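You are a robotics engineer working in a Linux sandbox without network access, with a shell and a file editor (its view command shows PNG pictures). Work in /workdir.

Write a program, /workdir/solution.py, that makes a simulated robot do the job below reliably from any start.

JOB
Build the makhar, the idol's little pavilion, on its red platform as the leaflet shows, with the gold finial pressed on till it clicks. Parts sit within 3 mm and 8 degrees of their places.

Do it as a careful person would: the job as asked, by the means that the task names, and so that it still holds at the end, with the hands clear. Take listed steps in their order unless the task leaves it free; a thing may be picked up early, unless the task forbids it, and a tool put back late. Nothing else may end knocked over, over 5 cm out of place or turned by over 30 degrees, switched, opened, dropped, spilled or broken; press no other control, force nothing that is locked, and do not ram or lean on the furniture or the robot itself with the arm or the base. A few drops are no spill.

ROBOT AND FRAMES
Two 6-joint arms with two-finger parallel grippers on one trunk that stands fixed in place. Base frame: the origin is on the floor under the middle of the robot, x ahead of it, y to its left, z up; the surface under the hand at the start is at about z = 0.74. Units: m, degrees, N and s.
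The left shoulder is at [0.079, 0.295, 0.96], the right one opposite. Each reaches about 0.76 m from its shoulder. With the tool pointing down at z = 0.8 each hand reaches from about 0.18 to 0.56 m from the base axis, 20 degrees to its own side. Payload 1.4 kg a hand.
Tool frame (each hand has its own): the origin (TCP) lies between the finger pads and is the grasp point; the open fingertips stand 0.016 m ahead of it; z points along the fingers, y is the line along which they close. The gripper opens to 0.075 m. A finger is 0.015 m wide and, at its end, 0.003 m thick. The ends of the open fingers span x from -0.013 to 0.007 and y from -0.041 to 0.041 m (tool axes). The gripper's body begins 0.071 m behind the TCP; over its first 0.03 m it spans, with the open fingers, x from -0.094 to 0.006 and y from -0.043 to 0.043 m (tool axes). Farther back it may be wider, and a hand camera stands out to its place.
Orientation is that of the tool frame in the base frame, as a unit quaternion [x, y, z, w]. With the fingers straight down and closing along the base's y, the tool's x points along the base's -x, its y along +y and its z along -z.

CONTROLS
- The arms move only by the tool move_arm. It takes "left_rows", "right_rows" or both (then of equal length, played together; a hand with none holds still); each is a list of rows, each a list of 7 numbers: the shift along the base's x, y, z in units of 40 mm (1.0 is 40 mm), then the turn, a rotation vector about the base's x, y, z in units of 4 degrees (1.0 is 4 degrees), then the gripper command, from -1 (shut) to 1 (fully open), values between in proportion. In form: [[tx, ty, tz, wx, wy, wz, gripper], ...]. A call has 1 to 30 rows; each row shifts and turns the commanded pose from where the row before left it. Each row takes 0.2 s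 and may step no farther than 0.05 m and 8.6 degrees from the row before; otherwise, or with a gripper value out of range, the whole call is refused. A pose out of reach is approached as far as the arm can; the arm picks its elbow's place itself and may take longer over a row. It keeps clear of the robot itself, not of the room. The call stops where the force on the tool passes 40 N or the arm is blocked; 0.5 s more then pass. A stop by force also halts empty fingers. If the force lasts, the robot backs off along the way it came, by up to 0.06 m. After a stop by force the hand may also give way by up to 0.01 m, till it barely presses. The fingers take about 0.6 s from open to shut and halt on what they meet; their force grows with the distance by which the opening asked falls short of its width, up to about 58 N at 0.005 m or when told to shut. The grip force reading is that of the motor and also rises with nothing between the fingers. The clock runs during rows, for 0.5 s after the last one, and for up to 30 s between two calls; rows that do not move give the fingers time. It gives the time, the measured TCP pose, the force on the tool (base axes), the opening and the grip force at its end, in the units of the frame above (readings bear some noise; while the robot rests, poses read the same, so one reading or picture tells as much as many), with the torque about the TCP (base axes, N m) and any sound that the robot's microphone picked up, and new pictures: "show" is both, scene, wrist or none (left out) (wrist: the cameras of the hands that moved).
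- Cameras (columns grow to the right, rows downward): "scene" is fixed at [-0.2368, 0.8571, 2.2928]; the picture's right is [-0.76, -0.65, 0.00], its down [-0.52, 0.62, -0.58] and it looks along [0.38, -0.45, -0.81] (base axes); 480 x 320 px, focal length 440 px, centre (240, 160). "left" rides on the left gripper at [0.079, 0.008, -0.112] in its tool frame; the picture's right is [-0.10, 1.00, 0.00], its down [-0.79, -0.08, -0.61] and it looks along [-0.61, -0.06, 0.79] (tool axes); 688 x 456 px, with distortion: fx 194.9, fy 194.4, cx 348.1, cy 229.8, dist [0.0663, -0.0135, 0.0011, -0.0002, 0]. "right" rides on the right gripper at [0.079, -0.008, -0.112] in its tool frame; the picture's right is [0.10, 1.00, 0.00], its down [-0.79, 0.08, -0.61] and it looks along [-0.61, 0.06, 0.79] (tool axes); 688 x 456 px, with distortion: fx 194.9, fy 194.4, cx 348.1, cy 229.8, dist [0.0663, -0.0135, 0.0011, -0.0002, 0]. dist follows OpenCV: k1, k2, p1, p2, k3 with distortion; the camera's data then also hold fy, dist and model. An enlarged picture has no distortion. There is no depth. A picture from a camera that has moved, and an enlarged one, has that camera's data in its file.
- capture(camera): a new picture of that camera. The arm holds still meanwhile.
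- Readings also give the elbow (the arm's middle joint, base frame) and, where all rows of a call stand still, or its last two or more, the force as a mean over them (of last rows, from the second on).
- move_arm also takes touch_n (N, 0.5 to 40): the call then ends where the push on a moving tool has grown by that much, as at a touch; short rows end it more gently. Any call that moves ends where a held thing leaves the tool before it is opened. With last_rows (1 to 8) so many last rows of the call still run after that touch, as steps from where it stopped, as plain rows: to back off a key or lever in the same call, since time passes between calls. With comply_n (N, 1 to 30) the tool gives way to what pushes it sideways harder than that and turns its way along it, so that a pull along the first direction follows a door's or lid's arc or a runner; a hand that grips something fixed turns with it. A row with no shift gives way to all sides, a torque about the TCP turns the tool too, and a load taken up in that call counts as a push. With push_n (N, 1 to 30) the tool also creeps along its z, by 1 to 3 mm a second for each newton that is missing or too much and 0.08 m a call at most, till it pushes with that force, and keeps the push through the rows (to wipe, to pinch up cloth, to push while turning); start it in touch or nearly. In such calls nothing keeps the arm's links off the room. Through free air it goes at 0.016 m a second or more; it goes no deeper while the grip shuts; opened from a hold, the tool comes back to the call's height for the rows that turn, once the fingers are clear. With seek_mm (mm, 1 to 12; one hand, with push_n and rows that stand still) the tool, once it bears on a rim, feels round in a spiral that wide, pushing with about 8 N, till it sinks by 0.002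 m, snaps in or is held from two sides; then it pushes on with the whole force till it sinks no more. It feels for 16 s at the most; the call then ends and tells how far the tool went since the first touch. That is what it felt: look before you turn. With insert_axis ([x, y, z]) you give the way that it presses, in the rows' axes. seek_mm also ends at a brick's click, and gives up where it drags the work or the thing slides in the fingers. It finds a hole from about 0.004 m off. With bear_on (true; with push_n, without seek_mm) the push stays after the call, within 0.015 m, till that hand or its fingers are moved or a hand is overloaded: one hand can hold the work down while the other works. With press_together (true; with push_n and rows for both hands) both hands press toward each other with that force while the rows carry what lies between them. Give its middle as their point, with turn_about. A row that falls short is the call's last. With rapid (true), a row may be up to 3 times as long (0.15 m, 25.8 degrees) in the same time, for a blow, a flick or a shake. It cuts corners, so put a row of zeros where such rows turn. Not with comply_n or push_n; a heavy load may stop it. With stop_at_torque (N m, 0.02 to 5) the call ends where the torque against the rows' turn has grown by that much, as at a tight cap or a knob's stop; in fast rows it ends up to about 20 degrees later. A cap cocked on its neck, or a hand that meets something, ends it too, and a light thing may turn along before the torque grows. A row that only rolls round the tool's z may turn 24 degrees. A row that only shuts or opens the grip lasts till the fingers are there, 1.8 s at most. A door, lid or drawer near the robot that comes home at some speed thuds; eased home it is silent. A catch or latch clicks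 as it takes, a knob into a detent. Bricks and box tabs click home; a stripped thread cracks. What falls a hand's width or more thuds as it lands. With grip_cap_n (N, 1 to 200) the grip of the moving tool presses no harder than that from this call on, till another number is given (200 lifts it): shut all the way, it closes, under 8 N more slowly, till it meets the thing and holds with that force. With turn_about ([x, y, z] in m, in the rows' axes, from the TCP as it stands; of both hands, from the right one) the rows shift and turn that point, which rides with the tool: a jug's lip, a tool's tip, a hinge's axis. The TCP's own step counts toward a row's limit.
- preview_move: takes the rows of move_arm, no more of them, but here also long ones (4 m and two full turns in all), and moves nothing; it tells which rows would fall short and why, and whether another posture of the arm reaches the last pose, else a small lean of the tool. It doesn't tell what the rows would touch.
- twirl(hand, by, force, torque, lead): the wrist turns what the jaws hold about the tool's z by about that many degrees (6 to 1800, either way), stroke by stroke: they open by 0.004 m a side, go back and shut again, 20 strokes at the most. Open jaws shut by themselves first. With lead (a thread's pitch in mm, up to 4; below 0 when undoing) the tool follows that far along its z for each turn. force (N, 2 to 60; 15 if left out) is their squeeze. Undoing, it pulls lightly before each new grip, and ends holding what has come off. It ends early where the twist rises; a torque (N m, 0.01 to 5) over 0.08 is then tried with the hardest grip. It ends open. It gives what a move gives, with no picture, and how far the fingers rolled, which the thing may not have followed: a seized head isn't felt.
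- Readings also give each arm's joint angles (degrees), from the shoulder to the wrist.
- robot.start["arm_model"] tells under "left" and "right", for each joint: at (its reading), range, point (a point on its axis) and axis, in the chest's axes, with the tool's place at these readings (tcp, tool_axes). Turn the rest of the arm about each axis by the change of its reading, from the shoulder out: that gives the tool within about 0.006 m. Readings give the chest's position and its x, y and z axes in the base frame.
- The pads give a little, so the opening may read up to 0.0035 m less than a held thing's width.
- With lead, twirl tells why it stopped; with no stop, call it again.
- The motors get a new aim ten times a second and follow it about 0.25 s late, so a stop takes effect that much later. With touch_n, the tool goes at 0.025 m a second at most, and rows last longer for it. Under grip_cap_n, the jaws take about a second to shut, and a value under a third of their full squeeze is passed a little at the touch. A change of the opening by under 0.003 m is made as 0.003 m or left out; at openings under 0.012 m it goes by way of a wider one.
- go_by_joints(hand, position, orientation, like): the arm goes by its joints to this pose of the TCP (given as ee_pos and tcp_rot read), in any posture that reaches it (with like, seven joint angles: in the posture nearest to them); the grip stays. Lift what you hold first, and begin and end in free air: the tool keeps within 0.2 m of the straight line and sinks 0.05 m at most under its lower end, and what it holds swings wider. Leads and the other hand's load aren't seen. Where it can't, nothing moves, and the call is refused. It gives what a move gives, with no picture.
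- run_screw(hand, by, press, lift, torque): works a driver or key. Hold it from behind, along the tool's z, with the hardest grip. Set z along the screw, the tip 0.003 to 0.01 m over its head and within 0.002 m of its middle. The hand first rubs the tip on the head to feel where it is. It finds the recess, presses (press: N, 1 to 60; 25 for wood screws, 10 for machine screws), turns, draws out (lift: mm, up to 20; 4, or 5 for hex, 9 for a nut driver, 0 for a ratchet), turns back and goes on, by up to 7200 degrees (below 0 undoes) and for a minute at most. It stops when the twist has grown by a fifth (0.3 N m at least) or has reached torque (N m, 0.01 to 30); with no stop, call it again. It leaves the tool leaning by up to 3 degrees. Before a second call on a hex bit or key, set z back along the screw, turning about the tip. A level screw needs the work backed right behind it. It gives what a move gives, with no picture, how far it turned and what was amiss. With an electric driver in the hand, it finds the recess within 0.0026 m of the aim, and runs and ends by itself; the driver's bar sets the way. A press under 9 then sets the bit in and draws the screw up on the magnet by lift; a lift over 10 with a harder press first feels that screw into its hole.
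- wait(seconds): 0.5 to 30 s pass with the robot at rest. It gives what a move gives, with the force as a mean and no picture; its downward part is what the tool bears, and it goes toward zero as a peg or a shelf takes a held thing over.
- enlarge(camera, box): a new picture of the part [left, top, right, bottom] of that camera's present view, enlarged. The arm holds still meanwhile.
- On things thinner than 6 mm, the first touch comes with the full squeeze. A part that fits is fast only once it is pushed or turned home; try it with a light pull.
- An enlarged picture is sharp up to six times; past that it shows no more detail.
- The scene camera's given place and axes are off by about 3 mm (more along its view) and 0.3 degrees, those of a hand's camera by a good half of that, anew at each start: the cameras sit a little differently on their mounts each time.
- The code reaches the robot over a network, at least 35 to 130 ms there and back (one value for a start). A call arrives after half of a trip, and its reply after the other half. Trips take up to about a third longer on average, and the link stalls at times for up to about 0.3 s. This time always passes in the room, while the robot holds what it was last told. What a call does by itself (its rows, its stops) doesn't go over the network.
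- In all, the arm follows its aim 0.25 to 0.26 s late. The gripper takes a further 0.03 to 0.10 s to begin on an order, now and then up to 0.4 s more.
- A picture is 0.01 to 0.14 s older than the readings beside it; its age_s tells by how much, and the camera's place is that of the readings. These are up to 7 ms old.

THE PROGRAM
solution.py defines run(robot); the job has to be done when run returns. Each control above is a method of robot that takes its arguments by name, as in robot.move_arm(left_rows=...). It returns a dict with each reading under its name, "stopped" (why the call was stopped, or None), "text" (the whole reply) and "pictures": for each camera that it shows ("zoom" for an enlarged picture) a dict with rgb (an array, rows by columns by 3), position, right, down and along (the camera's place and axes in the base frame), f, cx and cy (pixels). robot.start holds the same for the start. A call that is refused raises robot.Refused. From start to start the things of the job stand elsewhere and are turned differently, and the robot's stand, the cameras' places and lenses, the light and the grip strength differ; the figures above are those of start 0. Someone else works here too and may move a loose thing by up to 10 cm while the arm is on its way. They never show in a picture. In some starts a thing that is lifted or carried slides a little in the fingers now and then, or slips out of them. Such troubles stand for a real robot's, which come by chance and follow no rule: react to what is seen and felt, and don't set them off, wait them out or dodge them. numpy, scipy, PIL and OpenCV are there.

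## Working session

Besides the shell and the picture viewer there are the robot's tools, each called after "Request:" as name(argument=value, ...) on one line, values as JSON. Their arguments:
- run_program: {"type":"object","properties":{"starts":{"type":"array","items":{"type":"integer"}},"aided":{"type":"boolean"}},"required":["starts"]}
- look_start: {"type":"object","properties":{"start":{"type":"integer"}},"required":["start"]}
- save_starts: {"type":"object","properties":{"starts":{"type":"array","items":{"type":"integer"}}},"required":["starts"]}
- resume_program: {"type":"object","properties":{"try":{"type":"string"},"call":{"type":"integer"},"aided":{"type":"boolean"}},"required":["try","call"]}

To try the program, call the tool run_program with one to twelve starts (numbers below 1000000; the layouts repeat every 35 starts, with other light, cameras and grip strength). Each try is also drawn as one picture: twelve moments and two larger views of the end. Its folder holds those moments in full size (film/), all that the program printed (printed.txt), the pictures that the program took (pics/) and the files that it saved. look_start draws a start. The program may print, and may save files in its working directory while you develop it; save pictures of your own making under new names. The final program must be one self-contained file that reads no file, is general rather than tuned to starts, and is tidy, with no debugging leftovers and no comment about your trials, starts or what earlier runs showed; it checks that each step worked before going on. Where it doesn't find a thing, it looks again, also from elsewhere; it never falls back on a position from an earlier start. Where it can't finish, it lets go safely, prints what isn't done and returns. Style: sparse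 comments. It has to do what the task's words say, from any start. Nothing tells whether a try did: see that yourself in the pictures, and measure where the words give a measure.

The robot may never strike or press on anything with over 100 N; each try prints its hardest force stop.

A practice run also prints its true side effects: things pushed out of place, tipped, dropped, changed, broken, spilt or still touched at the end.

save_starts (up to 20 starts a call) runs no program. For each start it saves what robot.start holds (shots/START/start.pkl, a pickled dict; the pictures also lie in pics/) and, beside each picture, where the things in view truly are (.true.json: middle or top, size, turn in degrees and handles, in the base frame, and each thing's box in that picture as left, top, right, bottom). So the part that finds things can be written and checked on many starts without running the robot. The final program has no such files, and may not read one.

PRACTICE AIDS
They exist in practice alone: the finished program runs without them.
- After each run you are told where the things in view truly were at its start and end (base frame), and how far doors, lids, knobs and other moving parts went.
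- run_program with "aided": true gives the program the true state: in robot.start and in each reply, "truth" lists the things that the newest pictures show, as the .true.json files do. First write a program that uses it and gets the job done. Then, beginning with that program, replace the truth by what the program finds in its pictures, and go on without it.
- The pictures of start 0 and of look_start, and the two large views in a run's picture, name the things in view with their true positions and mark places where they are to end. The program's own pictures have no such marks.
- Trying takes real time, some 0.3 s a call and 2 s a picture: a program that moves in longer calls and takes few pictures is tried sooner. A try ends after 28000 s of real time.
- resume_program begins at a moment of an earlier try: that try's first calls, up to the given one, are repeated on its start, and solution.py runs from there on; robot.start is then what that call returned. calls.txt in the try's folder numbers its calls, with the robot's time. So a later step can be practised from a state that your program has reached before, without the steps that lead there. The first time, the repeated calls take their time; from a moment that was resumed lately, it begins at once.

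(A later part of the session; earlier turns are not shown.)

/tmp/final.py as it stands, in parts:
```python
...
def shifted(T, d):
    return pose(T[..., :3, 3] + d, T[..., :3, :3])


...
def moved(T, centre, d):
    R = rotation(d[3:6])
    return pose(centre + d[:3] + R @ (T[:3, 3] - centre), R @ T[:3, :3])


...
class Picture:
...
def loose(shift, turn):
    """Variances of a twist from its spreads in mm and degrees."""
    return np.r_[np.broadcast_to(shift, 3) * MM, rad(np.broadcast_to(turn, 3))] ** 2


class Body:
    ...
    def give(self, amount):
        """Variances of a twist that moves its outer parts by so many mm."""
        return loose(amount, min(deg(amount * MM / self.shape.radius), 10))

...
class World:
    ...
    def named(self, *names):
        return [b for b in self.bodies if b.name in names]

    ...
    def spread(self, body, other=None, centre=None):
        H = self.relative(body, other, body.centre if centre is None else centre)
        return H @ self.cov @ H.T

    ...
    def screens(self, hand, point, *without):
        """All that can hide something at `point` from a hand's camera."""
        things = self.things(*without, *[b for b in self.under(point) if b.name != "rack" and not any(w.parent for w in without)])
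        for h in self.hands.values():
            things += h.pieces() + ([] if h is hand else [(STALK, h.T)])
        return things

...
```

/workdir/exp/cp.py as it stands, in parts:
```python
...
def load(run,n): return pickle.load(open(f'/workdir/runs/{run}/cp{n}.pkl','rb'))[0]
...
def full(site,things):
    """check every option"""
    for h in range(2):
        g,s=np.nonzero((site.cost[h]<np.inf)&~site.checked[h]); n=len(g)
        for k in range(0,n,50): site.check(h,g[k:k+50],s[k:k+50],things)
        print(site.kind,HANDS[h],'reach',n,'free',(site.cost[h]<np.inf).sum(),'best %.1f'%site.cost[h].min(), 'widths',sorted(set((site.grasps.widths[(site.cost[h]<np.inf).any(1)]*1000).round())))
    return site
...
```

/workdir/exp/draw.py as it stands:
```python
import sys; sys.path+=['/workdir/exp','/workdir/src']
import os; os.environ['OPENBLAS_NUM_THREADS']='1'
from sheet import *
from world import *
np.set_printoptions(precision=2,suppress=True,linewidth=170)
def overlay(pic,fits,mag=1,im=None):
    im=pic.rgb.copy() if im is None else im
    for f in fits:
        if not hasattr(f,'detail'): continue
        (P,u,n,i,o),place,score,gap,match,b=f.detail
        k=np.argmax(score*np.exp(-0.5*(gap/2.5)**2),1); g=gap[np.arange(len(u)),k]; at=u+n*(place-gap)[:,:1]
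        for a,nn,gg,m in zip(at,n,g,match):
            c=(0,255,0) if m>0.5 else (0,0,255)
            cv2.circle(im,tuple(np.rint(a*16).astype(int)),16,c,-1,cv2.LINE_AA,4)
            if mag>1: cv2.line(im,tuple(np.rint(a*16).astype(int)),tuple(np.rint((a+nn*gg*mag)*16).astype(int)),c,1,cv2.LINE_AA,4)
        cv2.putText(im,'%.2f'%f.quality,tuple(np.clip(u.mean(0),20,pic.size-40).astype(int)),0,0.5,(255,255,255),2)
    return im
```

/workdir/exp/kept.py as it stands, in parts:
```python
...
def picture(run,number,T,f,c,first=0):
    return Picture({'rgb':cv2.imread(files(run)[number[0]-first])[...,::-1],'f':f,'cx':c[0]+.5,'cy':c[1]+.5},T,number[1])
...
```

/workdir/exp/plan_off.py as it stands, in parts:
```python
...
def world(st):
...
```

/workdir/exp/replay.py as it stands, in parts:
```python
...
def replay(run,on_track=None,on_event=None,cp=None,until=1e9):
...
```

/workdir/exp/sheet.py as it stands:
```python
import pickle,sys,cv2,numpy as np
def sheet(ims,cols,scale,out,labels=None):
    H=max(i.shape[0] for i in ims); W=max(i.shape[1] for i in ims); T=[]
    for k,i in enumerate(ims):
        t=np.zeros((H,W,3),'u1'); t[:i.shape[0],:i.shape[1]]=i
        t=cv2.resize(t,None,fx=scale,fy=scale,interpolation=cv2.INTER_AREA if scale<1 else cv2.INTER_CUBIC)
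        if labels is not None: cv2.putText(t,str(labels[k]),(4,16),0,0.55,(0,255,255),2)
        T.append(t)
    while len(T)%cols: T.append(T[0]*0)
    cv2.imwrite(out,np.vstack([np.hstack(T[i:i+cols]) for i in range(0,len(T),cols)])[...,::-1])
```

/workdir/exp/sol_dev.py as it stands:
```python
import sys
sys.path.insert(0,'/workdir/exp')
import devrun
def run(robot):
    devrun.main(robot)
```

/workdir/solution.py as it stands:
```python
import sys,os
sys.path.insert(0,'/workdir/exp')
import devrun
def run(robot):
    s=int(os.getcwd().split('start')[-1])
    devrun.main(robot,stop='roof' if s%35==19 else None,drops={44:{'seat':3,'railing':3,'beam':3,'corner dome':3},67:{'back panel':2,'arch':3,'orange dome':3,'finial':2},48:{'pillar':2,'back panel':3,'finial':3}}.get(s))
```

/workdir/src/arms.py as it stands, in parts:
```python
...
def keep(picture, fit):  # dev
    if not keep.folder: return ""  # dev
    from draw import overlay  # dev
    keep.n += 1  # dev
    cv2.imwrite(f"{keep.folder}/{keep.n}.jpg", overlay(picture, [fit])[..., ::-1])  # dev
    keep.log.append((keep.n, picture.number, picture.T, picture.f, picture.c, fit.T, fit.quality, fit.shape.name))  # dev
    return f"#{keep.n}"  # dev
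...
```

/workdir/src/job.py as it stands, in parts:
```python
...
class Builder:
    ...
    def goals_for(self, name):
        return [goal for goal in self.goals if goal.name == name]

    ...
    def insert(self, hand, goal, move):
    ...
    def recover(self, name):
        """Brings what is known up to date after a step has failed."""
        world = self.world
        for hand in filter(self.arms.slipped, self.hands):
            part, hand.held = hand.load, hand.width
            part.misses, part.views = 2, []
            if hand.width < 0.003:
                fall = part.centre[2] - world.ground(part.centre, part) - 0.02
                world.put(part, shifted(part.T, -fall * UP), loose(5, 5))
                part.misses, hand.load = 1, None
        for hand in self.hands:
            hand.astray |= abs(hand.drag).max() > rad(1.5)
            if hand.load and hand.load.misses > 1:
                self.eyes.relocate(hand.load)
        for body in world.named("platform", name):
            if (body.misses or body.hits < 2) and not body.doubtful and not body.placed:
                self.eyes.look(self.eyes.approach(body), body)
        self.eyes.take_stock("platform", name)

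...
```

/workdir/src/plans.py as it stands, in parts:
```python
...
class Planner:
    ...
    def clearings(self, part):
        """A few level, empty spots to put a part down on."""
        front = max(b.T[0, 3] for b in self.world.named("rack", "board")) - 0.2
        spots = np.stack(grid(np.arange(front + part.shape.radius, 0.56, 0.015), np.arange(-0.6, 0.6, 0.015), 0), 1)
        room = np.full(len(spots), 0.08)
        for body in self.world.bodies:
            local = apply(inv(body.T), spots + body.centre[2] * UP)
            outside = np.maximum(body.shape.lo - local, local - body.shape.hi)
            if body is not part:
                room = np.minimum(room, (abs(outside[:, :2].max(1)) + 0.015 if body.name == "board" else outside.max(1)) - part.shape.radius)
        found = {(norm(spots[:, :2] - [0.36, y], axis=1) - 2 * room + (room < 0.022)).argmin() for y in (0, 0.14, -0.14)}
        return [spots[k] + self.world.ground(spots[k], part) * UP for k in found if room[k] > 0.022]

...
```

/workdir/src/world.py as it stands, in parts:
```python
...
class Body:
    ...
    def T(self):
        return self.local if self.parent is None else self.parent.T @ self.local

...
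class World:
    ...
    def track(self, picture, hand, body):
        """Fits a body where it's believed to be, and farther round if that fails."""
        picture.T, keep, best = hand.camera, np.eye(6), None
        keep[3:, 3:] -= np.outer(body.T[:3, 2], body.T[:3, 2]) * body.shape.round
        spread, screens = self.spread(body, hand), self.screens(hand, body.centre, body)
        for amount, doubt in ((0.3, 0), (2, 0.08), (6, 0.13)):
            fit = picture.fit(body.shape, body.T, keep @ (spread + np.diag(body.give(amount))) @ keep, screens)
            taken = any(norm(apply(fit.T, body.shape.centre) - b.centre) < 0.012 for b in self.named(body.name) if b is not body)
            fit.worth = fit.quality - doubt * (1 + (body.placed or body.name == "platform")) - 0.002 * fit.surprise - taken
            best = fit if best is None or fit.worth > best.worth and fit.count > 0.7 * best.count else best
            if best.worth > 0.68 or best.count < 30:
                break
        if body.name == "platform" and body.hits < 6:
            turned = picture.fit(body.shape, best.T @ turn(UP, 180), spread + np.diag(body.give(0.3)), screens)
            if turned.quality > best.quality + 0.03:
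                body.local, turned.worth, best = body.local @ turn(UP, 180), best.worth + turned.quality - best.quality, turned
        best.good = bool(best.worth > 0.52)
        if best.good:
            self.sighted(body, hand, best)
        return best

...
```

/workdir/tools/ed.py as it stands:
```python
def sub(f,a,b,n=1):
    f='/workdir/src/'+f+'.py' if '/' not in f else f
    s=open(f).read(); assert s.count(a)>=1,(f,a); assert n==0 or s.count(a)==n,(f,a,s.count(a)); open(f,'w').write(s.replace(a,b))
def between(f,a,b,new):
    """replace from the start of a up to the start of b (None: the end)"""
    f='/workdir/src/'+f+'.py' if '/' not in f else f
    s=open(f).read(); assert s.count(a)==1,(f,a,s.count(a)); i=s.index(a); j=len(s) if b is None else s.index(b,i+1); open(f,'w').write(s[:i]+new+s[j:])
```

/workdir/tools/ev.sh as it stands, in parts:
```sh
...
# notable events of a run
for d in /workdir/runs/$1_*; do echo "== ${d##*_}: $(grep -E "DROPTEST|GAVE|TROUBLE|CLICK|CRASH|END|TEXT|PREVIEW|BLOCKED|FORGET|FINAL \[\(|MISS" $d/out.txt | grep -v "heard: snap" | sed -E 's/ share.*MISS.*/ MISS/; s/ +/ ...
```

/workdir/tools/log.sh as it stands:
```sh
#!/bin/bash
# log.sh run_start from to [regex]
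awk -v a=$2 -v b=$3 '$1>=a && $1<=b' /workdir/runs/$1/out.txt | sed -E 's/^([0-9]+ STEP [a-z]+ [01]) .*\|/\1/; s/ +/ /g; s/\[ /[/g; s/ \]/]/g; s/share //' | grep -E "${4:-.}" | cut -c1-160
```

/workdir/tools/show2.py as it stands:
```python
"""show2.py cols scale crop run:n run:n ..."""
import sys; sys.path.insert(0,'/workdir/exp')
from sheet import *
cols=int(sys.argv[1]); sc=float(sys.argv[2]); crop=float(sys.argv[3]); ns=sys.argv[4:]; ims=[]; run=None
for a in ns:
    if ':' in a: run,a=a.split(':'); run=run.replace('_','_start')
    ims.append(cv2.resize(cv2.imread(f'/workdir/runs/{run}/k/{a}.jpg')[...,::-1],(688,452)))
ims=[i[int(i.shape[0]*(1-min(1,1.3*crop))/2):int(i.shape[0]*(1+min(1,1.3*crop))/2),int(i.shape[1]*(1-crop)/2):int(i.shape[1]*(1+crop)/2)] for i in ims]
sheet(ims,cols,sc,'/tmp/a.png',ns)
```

```bash
cd /workdir; tools/log.sh 022_start7 608 640 "PICK|WIDTH|HELD|TEXT|TRAVEL|STEP|TROUBLE|INSERT|IDENT|HOVER|ENTRY" | cut -c1-130; echo; tools/log.sh 027_start90 640 680 "PICK|WIDTH|HELD|TEXT|TROUBLE|INSERT|IDENT|HOVER|ENTRY|LOOK.*arch"; echo; grep -h DROPTEST runs/023_start18/out.txt; cat src/shapes.py | sed -n '/^SHAPES/,$p' | head -90
```

```text
610 STEP left 0 [-0.9 0.19 2.64 -0.48 -0.23 -0.29]
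611 STEP left 0 [0.98 0.81 3.96 -0.74 -0.53 -0.16]
613 PICK arch right rest [0.44 -0.34 0.81] lean 23 grasp [-5.45 0. 11.32] [0.38 0. -0.92]
615 TRAVEL right 2 [0.44 -0.35 0.85] [-1.87 2.35 0.46 0.26 -0.43 0.08] care 1
617 STEP right 0 [-1.69 0.26 2.77 0.09 -0.34 -0.12]
619 STEP right 0 [-0.56 1.2 0.55 0.1 -0.09 0.05]
620 STEP right 0 [-1.35 0.58 0.46 0.05 0.14 0.06]
621 WIDTH 21.1 for 22.0
622 STEP right 0 [-0.99 0.41 -2.73 0.1 0.58 0.15]
623 STEP right 0 [-1.06 0.51 -0.39 -0.06 0.32 -0.18]
624 HELD [24.37 2.1] width 22.1
624 INSERT arch right [0. -0.06 0.19] lean 21 [28.42 27.59 72.07 72.37 19.03 -64.82]
626 TEXT stopped in row 1 (right hand): the held thing left the tool; the commanded pose is now the measured one []
628 TRAVEL left 2 [0.26 0.44 1.03] [-0.44 -0.51 1.77 0.04 -0.07 0.03] care 1
631 TROUBLE the arch slipped out
632 TRAVEL right 2 [0.33 -0.13 1.] [-6.49 0.68 -9.06 1.06 1.08 -0.07] care 1
637 TRAVEL left 2 [0.3 0.28 1.02] [-0.58 0.73 -0.46 0.19 0.18 0.09] care 1

643 LOOK left arch 0.47 n 90 q 0.89 s 0 [-0.25 -0.4 -0.39 0.21 0.1 -0.21] #279
645 LOOK right arch 0.64 n 78 q 0.95 s 5 [1.84 -0.3 -0.08 -0.22 -0.08 0.11] #281
645 PICK arch right rest [0.71 -0.21 0.79] lean 66 grasp [-1.67 19.21 9.25] [0.24 -0.88 -0.41]
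648 LOOK right arch 0.82 n 154 q 0.92 s 2 [0.12 -0.81 0.86 -0.03 0.03 0.14] #282
650 LOOK right arch 0.85 n 152 q 0.92 s 2 [0.38 0.62 -0.23 0.01 0.09 0.31] #283
652 WIDTH 10.9 for 12.0
655 LOOK right arch 0.53 n 119 q 0.69 s 7 [1.77 1.11 -1.2 1.19 0.06 1.26] #284
655 HELD [5.53 22.19] width 10.9
655 INSERT arch right [0. -0.06 0.19] lean 88 [52.72 42.14 118.14 -67.73 -42.62 91.13]
668 LOOK right arch 0.56 n 109 q 0.69 s 3 [0.85 -0.17 -0.22 -0.03 0.12 1.16] #287
671 LOOK left arch 0.82 n 133 q 0.93 s 56 [-4.54 4.74 1.42 -0.58 2.26 8.38] 6 #290
671 TROUBLE the arch has shifted in the fingers
671 INSERT arch right [0. -0.06 0.19] lean 90 [55.37 46.01 113.73 -70.17 -54.17 89.26]
676 LOOK right arch 0.60 n 113 q 0.76 s 11 [0.79 -4.05 -0.59 0.05 -0.28 -0.74] #294
679 LOOK left arch 0.85 n 148 q 0.85 s 2 [-0.2 1.83 0.27 0.09 0.15 0.07] #297

266 DROPTEST pillar
SHAPES = {s.name: s for s in (
    make_platform(), make_seat(), make_panel(), make_railing(), make_pillar(), make_arch(), make_roof(), make_rack(),
    make_leaflet(), make_bar("beam", RED, 68, 55).done(),
    make_dome("corner dome", GOLD, [(11, 0), (12, 2.5), (12, 12.7), (9, 20.8), (2.9, 26)], 3.8, bands=[(3, 6, RED)])
    .lathe([(2.9, 26), (1, 32)], GOLD).done(True),
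    make_dome("orange dome", ORANGE, [(26.8, 0), (29, 2), (29, 11.8), (25, 18.9), (17.3, 24)], 4.4, True).done(True),
    make_dome("green dome", GREEN, [(17, 0), (19, 1.9), (19, 11.8), (16.4, 16.9), (11.4, 22)], 4.4, True).done(True),
    make_dome("finial", GOLD, [(9, 0), (11, 3.4), (11, 15), (5, 21)], 4.4).lathe([(5, 21), (6, 26), (0.9, 38)], GOLD).done(True),
    Shape("board", WOOD, 6).block(box(165, 150, (0, 12)), WOOD, 1.5).done())}


def make_finger(way):
    cuts = [(16.7, -7, 6.3, 2.7), (-11, -29, 7, 7.3), (-38, -60, 8, 17.3), (-52, -93, 8, 23), (-74, -93, 8, 23)]
    s = Shape("finger", BLACK)
    for pair in zip(cuts, cuts[1:]):
        s.block(np.array([[x, way * y, z] for z, *xs, t in pair for x in xs for y in (-0.8, t + 0.8)]), BLACK, seen=False)
    return s.done()


def make_jaws():
    """The outline that the open fingertips show to their own camera."""
    s = Shape("jaws", BLACK, 1).block(box(1, 1, (0, 1)), BLACK, seen=False)
    for way in (-1, 1):
        line = np.array([(-26, 0, -8.9), (-6, 0, 16), (5.6, 0, 16), (5.6, 2.7, 16), (6, 7.3, -11.3), (6.4, 11.3, -22)])
        s.patch((line + [0, 37.5, 0]) * [1, way, 1], unit([79, -38 * way, -120]), BLACK, ANY, closed=False)
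    return s.done()


JAWS = make_jaws()
FINGERS = {way: make_finger(way) for way in (-1, 1)}
PALM = (Shape("palm", BLACK).block(box(52, 44, (-101, -63), (-44, 0)), BLACK, seen=False)
        .block(np.vstack([31 * spokes(8) + [-44, 0, z] for z in (-101, -270)]), BLACK, seen=False).done())
STALK = (Shape("stalk", BLACK).block(box(45, 8, (-130, -114), (30, 0)), BLACK, seen=False)
         .block(box(19, 22, (-141, -103), (87, 0)), BLACK, seen=False).done())
TRUNK = Shape("trunk", BLACK).block(box(172, 445, (785, 880)), BLACK, seen=False).block(box(100, 110, (0, 1700), (-100, 0)), BLACK, seen=False)
for foot in BASE.values():
    TRUNK.block(np.vstack([foot / MM + 66 * spokes(8) + z * UP for z in (-90, 40)]), BLACK, seen=False).done()
```

```bash
cd /workdir; grep -H " DOWN " runs/02[0-9]_*/out.txt | sed -E 's/runs\///; s/\/out.txt:[0-9]+//; s/ +/ /g' | grep -vE "finial|corner dome" | cut -c1-100 | head -30; echo; grep -h " DOWN " runs/02[0-9]_*/out.txt | grep -E "finial|corner dome" | sed -E 's/.*(left|right) \[ *([-0-9.]+) +([-0-9.]+).*/\2 \3/' | awk '{if($2>m)m=$2; if($2<n)n=$2; if($1>x)x=$1} END{print NR, "ymax",m,"ymin",n,"xmax",x}'; python - <<'E'
import pickle,numpy as np,cv2,glob
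ims=[]
for s in range(35):
    st=pickle.load(open(f'shots/{s}/start.pkl','rb')); p=st['pictures']['scene']
    xs,ys=np.meshgrid(np.linspace(1.0,0.15,128),np.linspace(0.95,-0.95,286),indexing='ij')
    P=np.stack([xs,ys,0*xs+0.75],-1)-p['position']
    z=P@np.array(p['along']); u=P@np.array(p['right'])/z*p['f']+p['cx']; v=P@np.array(p['down'])/z*p['f']+p['cy']
    im=cv2.remap(np.array(p['rgb']),u.astype('f4'),v.astype('f4'),1)
    f=lambda x,y:(int((0.95-y)/1.9*285),int((1-x)/.85*127))
    cv2.rectangle(im,f(0.65,0.69),f(0.2,-0.69),(0,0,255),1); cv2.putText(im,str(s),(2,12),0,.4,(255,0,0)); ims.append(im)
cv2.imwrite('/tmp/a.png',np.vstack([np.hstack(ims[i:i+5]) for i in range(0,35,5)])[...,::-1])
E
```

```text
020_start19 DOWN green dome left [0.39 0.17 0.75] [0. 0. 1.]
020_start32 DOWN green dome left [0.4 0.24 0.75] [0. 0. 1.]
021_start9 DOWN seat right [ 0.37 -0.49 0.74] [0. 0. 1.]
021_start9 DOWN seat right [ 0.37 -0.49 0.74] [0. 0. 1.]
021_start9 DOWN seat right [ 0.37 -0.49 0.74] [0. 0. 1.]
027_start67 DOWN back panel left [ 0.58 -0. 0.8 ] [-0.85 0.51 -0.12]
029_start67 DOWN arch left [0.55 0.57 0.75] [0.69 0.69 0.2 ]
029_start67 DOWN arch left [0.56 0.57 0.75] [0.69 0.69 0.2 ]

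28 ymax 0.19 ymin -0.07 xmax 0.48
```

View /tmp/a.png

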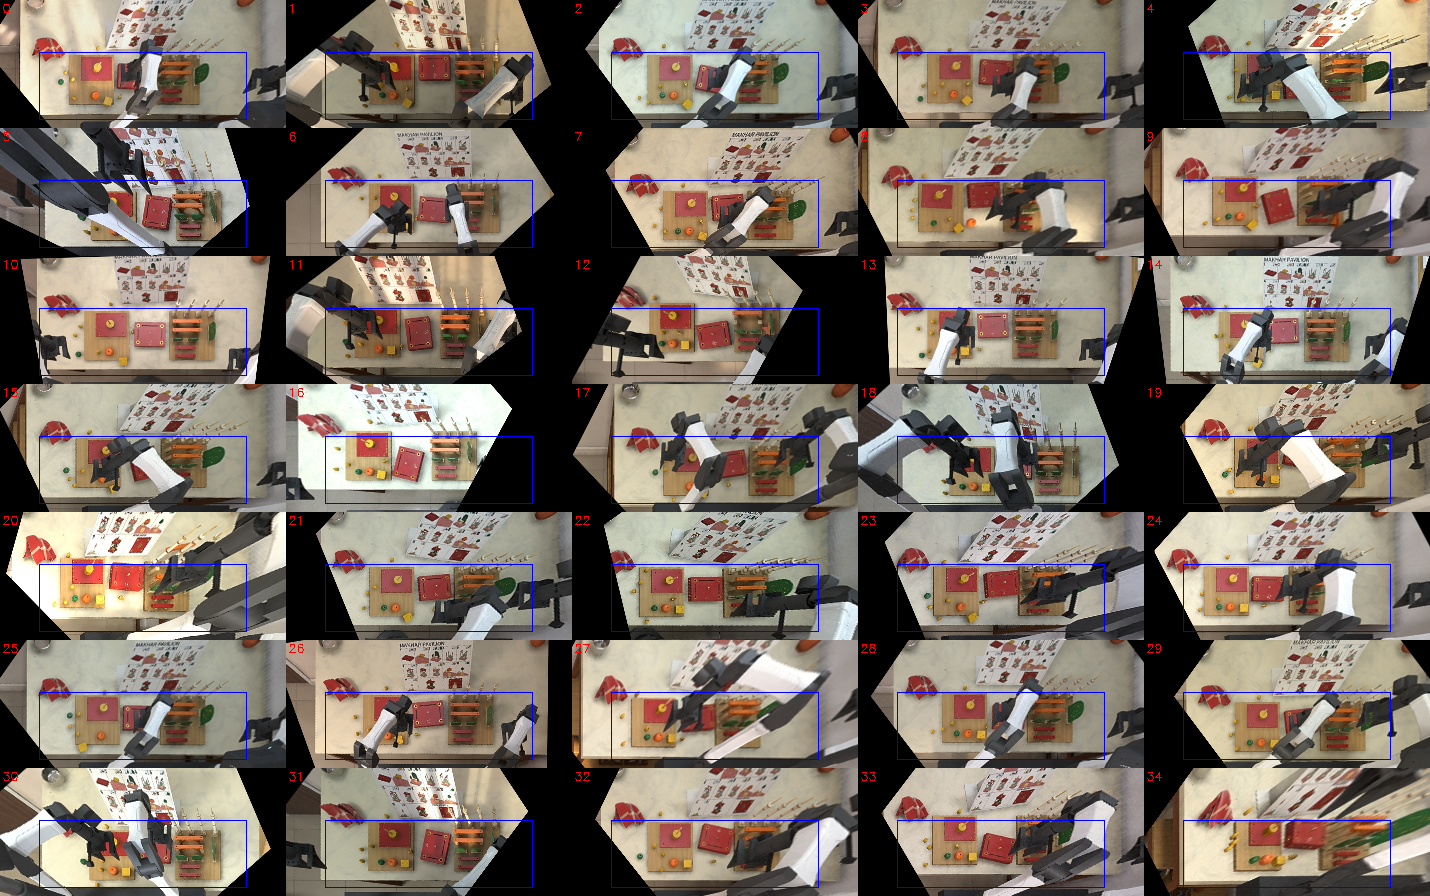

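```bash
cd /workdir; cat >> exp/cp.py <<'E'
def pics(run):
    """k-number -> (Picture, fitted T, quality, name)"""
    files=sorted(glob.glob(f'/workdir/runs/{run}/pics/*_zoom.png'),key=lambda f:int(f.split('/')[-1].split('_')[0]))
    log={e[0]:e for e in pickle.load(open(f'/workdir/runs/{run}/keep.pkl','rb'))}
    def get(k):
        _,(n,gains),T,f,c,fT,q,name=log[k]
        return Picture(dict(rgb=cv2.imread(files[n])[...,::-1],f=f,cx=c[0]+.5,cy=c[1]+.5),T,gains),fT,q,name
    get.log=log
    return get
E
cat > exp/refind.py <<'E'
from cp import *
from draw import overlay
for run,n,ks in (('029_start54',562,[248,249,250,251,252]),('029_start89',609,[259,260,261,262])):
    get=pics(run)
    for k in ks:
        B=load(run,n); W=B.world; hand=W.hands['right']; body=[b for b in W.named('arch') if not b.placed][0]
        P=get(k)[0]; hand.T=P.T@inv(hand.mount); hand.width=.04
        sc=W.screens(hand,body.centre,body); sp=W.spread(body,hand); out=[]
        t=time.time()
        for a in (0.3,2,6): f=P.fit(body.shape,body.T,sp+np.diag(body.give(a)),sc); out.append((a,round(f.quality,2),f.count,round(f.surprise)))
        for ang in (22,):
          for ax in np.vstack([body.T[:3,:3].T,-body.T[:3,:3].T]):
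            f=P.fit(body.shape,moved(body.T,body.centre,np.r_[0,0,0,rad(ang)*ax]),sp+np.diag(loose(7,6)),sc); out.append((round(f.quality,2),f.count,round(f.surprise)))
        print(k,str(out).replace('np.float64',''),'%.2f'%(time.time()-t))
E
python exp/refind.py
```

```text
248 [(0.3, (0.32), 149, 49), (2, (0.6), 135, 12), (6, (0.61), 139, 4), ((0.83), 140, 4), ((0.15), 109, 4), ((0.66), 108, 4), ((0.65), 130, 12), ((0.26), 118, 8), ((0.65), 138, 7)] 0.19
249 [(0.3, (0.3), 137, 53), (2, (0.62), 126, 14), (6, (0.66), 126, 10), ((0.88), 120, 4), ((0.67), 122, 23), ((0.64), 97, 4), ((0.62), 127, 10), ((0.26), 125, 9), ((0.68), 124, 6)] 0.20
250 [(0.3, (0.16), 141, 18), (2, (0.7), 130, 16), (6, (0.71), 137, 5), ((0.86), 166, 4), ((0.65), 143, 32), ((0.72), 136, 10), ((0.63), 150, 3), ((0.64), 129, 16), ((0.63), 120, 6)] 0.17
251 [(0.3, (0.12), 125, 1), (2, (0.73), 114, 14), (6, (0.77), 110, 3), ((0.89), 155, 4), ((0.27), 111, 7), ((0.4), 119, 4), ((0.67), 127, 2), ((0.75), 119, 15), ((0.8), 92, 6)] 0.19
252 [(0.3, (0.24), 139, 18), (2, (0.65), 131, 15), (6, (0.67), 135, 3), ((0.87), 167, 4), ((0.2), 125, 6), ((0.61), 126, 9), ((0.6), 150, 4), ((0.68), 136, 15), ((0.66), 129, 6)] 0.18
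259 [(0.3, (0.16), 150, 10), (2, (0.61), 130, 21), (6, (0.64), 128, 8), ((0.87), 133, 5), ((0.63), 130, 18), ((0.63), 107, 6), ((0.6), 133, 16), ((0.25), 117, 8), ((0.72), 133, 6)] 0.21
260 [(0.3, (0.1), 149, 4), (2, (0.61), 120, 23), (6, (0.68), 121, 11), ((0.88), 116, 5), ((0.19), 111, 4), ((0.58), 95, 5), ((0.64), 118, 12), ((0.25), 96, 7), ((0.77), 117, 3)] 0.22
261 [(0.3, (0.13), 147, 13), (2, (0.69), 136, 19), (6, (0.69), 136, 2), ((0.9), 159, 5), ((0.36), 121, 15), ((0.62), 130, 6), ((0.6), 153, 4), ((0.69), 130, 13), ((0.62), 128, 2)] 0.18
262 [(0.3, (0.14), 140, 8), (2, (0.71), 126, 19), (6, (0.75), 119, 11), ((0.91), 141, 5), ((0.2), 125, 7), ((0.72), 122, 21), ((0.64), 132, 5), ((0.76), 120, 15), ((0.74), 103, 5)] 0.18
```

```bash
cd /workdir; grep -n "FIXTURES =" src/*.py; cat runs/027_*/out.txt | grep " LOOK " | grep -E "arch|beam|railing|panel|seat" | sed -E 's/.*LOOK (left|right) (.*) share ([0-9.]+) n ([0-9]+) q ([0-9.]+).*/\2,\3,\4,\5/' | awk -F, '{t[$1]++; if($4<0.7 && $3>=30) b[$1]++} END{for(k in t) print k,t[k],b[k]}'; python - <<'E'
import sys; sys.path.insert(0,'tools')
from ed import *
sub('world','''        for amount, doubt in ((0.3, 0), (2, 0.08), (6, 0.13)):
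            fit = picture.fit(body.shape, body.T, keep''','''        starts = [(body.T, 0.3, 0), (body.T, 2, 0.08), (body.T, 6, 0.13)]
        if not (body.placed or body.shape.round or body.name in FIXTURES):
            starts += [(moved(body.T, body.centre, np.r_[0, 0, 0, tilt * axis]), 8, 0.18) for axis in body.T[:3, :3].T for tilt in rad([-22, 22])]
        for T, amount, doubt in starts:
            fit = picture.fit(body.shape, T, keep''')
sub('world','''where it's believed to be, and farther round if that fails."""''','''where it's believed to be; if that fails, farther round and tipped over a little."""''')
sub('plans','''        room = np.full(len(spots), 0.08)
''','''        room = np.minimum(0.77 - part.shape.radius - norm(spots, axis=1), 0.08)
''')
E
tools/log.sh 029_start48 264 290 | cut -c1-150; python tools/show2.py 2 0.8 1 029_48:137 140
```

```text
src/shapes.py:8:FIXTURES = ("platform", "rack", "board", "leaflet")
beam 284 
seat 144 4
arch 320 12
railing 307 1
back panel 287 57
264 STEP right 0 [0.02 0.29 0.21 0.07 -0.04 0.07]
265 LOOK left back panel 0.51 n 22 q 0.98 s 0 [-0.02 0.05 -0.06 -0.02 0.13 0.03] #134
265 HELD [0.87 0.28] width 5.2
265 INSERT back panel left [0. 0.06 0.02] lean 60 [-7.77 64.82 53.35 44.83 -58.74 70.39]
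265 OBSERVER [0.44 -0.05 0.9]
269 TRAVEL right 3 [0.44 -0.05 0.9] [0.86 0.4 2.6 0.31 -0.38 0.33] care 1
270 LOOK right platform 0.75 n 300 q 0.87 s 2 [-0.19 0.65 -0.64 0.06 0.07 -0.08] #135
270 DROPTEST back panel
272 TROUBLE the back panel slipped
274 TRAVEL left 2 [0.22 0.07 0.95] [0.69 -0.01 1.68 -0.3 -0.02 0.14] care 1
275 LOOK left back panel 1.00 n 142 q 0.01 s 2 [-6.23 -4.13 -1.27 0.92 -4.1 3.88] MISS #136
277 IDENT left [0.45 -0.22 0.77] back panel n 115 q 0.89 s 59 tilt 87 {'back panel': 0.89} #137
279 TRAVEL right 2 [0.3 -0.11 0.96] [-1.03 0.24 -0.64 -0.3 -0.03 -0.06] care 1
280 LOOK right platform 0.59 n 300 q 0.84 s 4 [0.58 1.88 1.31 0.12 -0.28 0.13] #138
281 LOOK right back panel 1.00 n 138 q 0.02 s 4 [-8.65 -6.81 -2.79 2.96 -1.86 -5.69] MISS #139
283 IDENT right [0.45 -0.22 0.75] back panel n 98 q 0.73 s 12 tilt 85 {'back panel': 0.73} #140
283 PLAN back panel [inf]
283 TROUBLE no back panel can be brought to its place
285 TRAVEL right 2 [0.37 -0.14 0.87] [-0.68 1.95 1.1 0.28 -0.29 0.47] care 1
286 LOOK right back panel 0.73 n 142 q 0.96 s 46 [-7.53 0.61 12.43 -2.85 3.51 -0.86] 3 #141
286 PLAN back panel [inf]
286 TROUBLE no back panel can be brought to its place
286 PLAN back panel [inf]
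286 TROUBLE no back panel can be brought to its place
286 PLAN back panel [inf]
286 TROUBLE no back panel can be brought to its place
286 PLAN back panel [inf]
286 TROUBLE no back panel can be brought to its place
286 PLAN back panel [inf]
286 TROUBLE no back panel can be brought to its place
286 PLAN back panel [inf]
286 TROUBLE no back panel can be brought to its place
286 PLAN back panel [inf]
286 TROUBLE no back panel can be brought to its place
286 PLAN back panel [inf]
286 TROUBLE no back panel can be brought to its place
286 GAVE UP
288 TRAVEL left 2 [0.26 0.44 1.03] [-0.3 -0.28 0.95 0.55 0.08 -0.28] care 1
290 TRAVEL right 2 [0.26 -0.44 1.03] [-1.45 0.3 0.5 -0.09 0.24 -0.09] care 1
290 END placed 3 real 395 cpu 28 sim 255 mem 156
```

View /tmp/a.png

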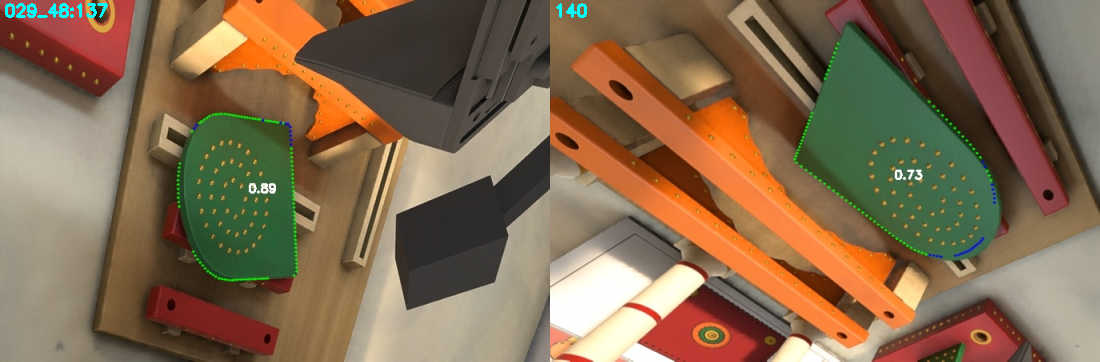

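```bash
cd /workdir; grep -l "events.pkl" exp/*.py tools/*.py; cat $(grep -l "events.pkl" exp/*.py | grep -v devrun | head -1)
```

```text
exp/devrun.py
exp/replay.py
from kept import *
from job import *
import collections
def events(run):
    f=open(f'/workdir/runs/{run}/events.pkl','rb')
    while True:
        try: yield pickle.load(f)
        except EOFError: return
def replay(run,on_track=None,on_event=None,cp=None,until=1e9):
    cps=sorted(int(os.path.basename(f)[2:-4]) for f in glob.glob(f'/workdir/runs/{run}/cp*.pkl')); cp=cp or cps[0]
    B=pickle.load(open(f'/workdir/runs/{run}/cp{cp}.pkl','rb'))[0]; W=B.world
    for b in W.bodies:
        if b.name=='pillar' and run<'017': b.local=b.local@pose([0,0,.002])
        b.shape=SHAPES[b.name]
    for n,name,args in events(run):
        if n<cp or n==cp and name!="take": continue
        if n>until: break
        a=[next(b for b in W.bodies if b.slots[0]==v[1]) if v[0]=='body' else W.hands[v[1]] if v[0]=='hand' else picture(run,v[1],np.eye(4),*v[2:]) if v[0]=='pic' else v[1] for v in args]
        if on_event: on_event(B,n,name,a)
        r=getattr(W,name)(*a)
        if name=='track' and on_track: on_track(B,n,*a,r)
    return B
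def score(runs,verbose=False):
    st=collections.defaultdict(list); seat=collections.defaultdict(list); sh=[]
    for run in runs:
        def on_track(B,n,pic,hand,body,fit):
            st[body.name+('*' if body.parent is hand else '')].append((fit.quality,fit.surprise,getattr(fit,'shaken',0),fit.good))
            if (getattr(fit,'shaken',0)>1 or not fit.good): sh.append(f"{run[9:]}:{n}{body.name[:3]}:{getattr(fit,'shaken','X')}")
        def on_event(B,n,name,a):
            if name=='attach' and a[1] is not None:
                b=a[0]; T=inv(a[1].T)@b.T; d=min((T[:3,3]-g.local[:3,3] for g in B.goals if g.name==b.name),key=norm); seat[b.name].append(d*1000); b.placed=True
            if name=='clamp': a[0].placed=False
        replay(run,on_track,on_event)
    print(' | '.join('%s n%d q%.2f s%.1f sh%d X%d'%(k,len(v),np.median(v[:,0]),v[:,1].mean(),(v[:,2]>0).sum(),(v[:,3]==0).sum()) for k,v in ((k,np.array(v)) for k,v in sorted(st.items()))))
    print('seated rms xy,mean z,sd z:',' | '.join('%s %.2f %.1f %.1f'%(k,np.sqrt((v[:,:2]**2).mean()),v[:,2].mean(),v[:,2].std()) for k,v in ((k,np.array(v)) for k,v in seat.items())))
    print(len(sh),' '.join(sh[:30]))
if __name__=='__main__': score(sys.argv[1:])
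```

```bash
cd /workdir/exp; cat > tilt_check.py <<'E'
from replay import *
for run in sys.argv[1:]:
    out=[]; tried=[0]
    def on_track(B,n,pic,hand,body,fit):
        if not(body.placed or body.shape.round or body.name in FIXTURES) and fit.worth<.68 and fit.count>=30: tried[0]+=1
        if abs(fit.quality-.002*fit.surprise-fit.worth-.18)<1e-6: out.append((n,body.name,round(float(fit.quality),2),fit.count,fit.good,getattr(fit,'shaken',0)))
    def on_event(B,n,name,a):
        if name=='clamp':
            for b in B.world.bodies: b.placed=b.parent is not None and b.parent.name=='platform'
            a[0].placed=False
    try: replay(run,on_track,on_event)
    except Exception as e: out.append(repr(e))
    print(run,tried,out,flush=True)
E
timeout 560 python tilt_check.py 027_start{59,62,64,71,74,76,80,85,90,47} 029_start54
```

```text
027_start59 [1] [(653, 'roof', 0.97, 300, True, 12)]
027_start62 [0] []
027_start64 [3] [(650, 'roof', 0.38, 283, False, 0), (656, 'roof', 0.96, 206, True, 12)]
027_start71 [1] []
027_start74 [0] []
027_start76 [1] []
027_start80 [4] []
027_start85 [0] []
027_start90 [2] []
027_start47 [0] []
029_start54 [1] [(567, 'arch', 0.83, 140, True, 12)]
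```

```bash
cd /workdir; tools/log.sh 027_start59 651 657 "LOOK|TROUBLE|IDENT"; python - <<'E'
import sys; sys.path.insert(0,'tools')
from ed import *
sub('job','''                world.put(part, shifted(part.T, -fall * UP), loose(5, 5))
''','''                places = [T for T in map(self.seat, self.goals_for(part.name)) if norm((T - part.T)[:2, 3]) < 0.015]
                world.put(part, places[0] if places else shifted(part.T, -fall * UP), loose(5, 5))
''')
E
cp exp/sol_dev.py solution.py; du -sh runs; df -h /workdir | tail -1
```

```text
653 LOOK left roof 0.98 n 300 q 0.22 s 6 [1.67 0.09 0.49 -0.08 0.12 0.13] MISS #284
656 TROUBLE the roof isn't where it was
25G	runs
/dev/vda        252G   27G   55G  33% /
```

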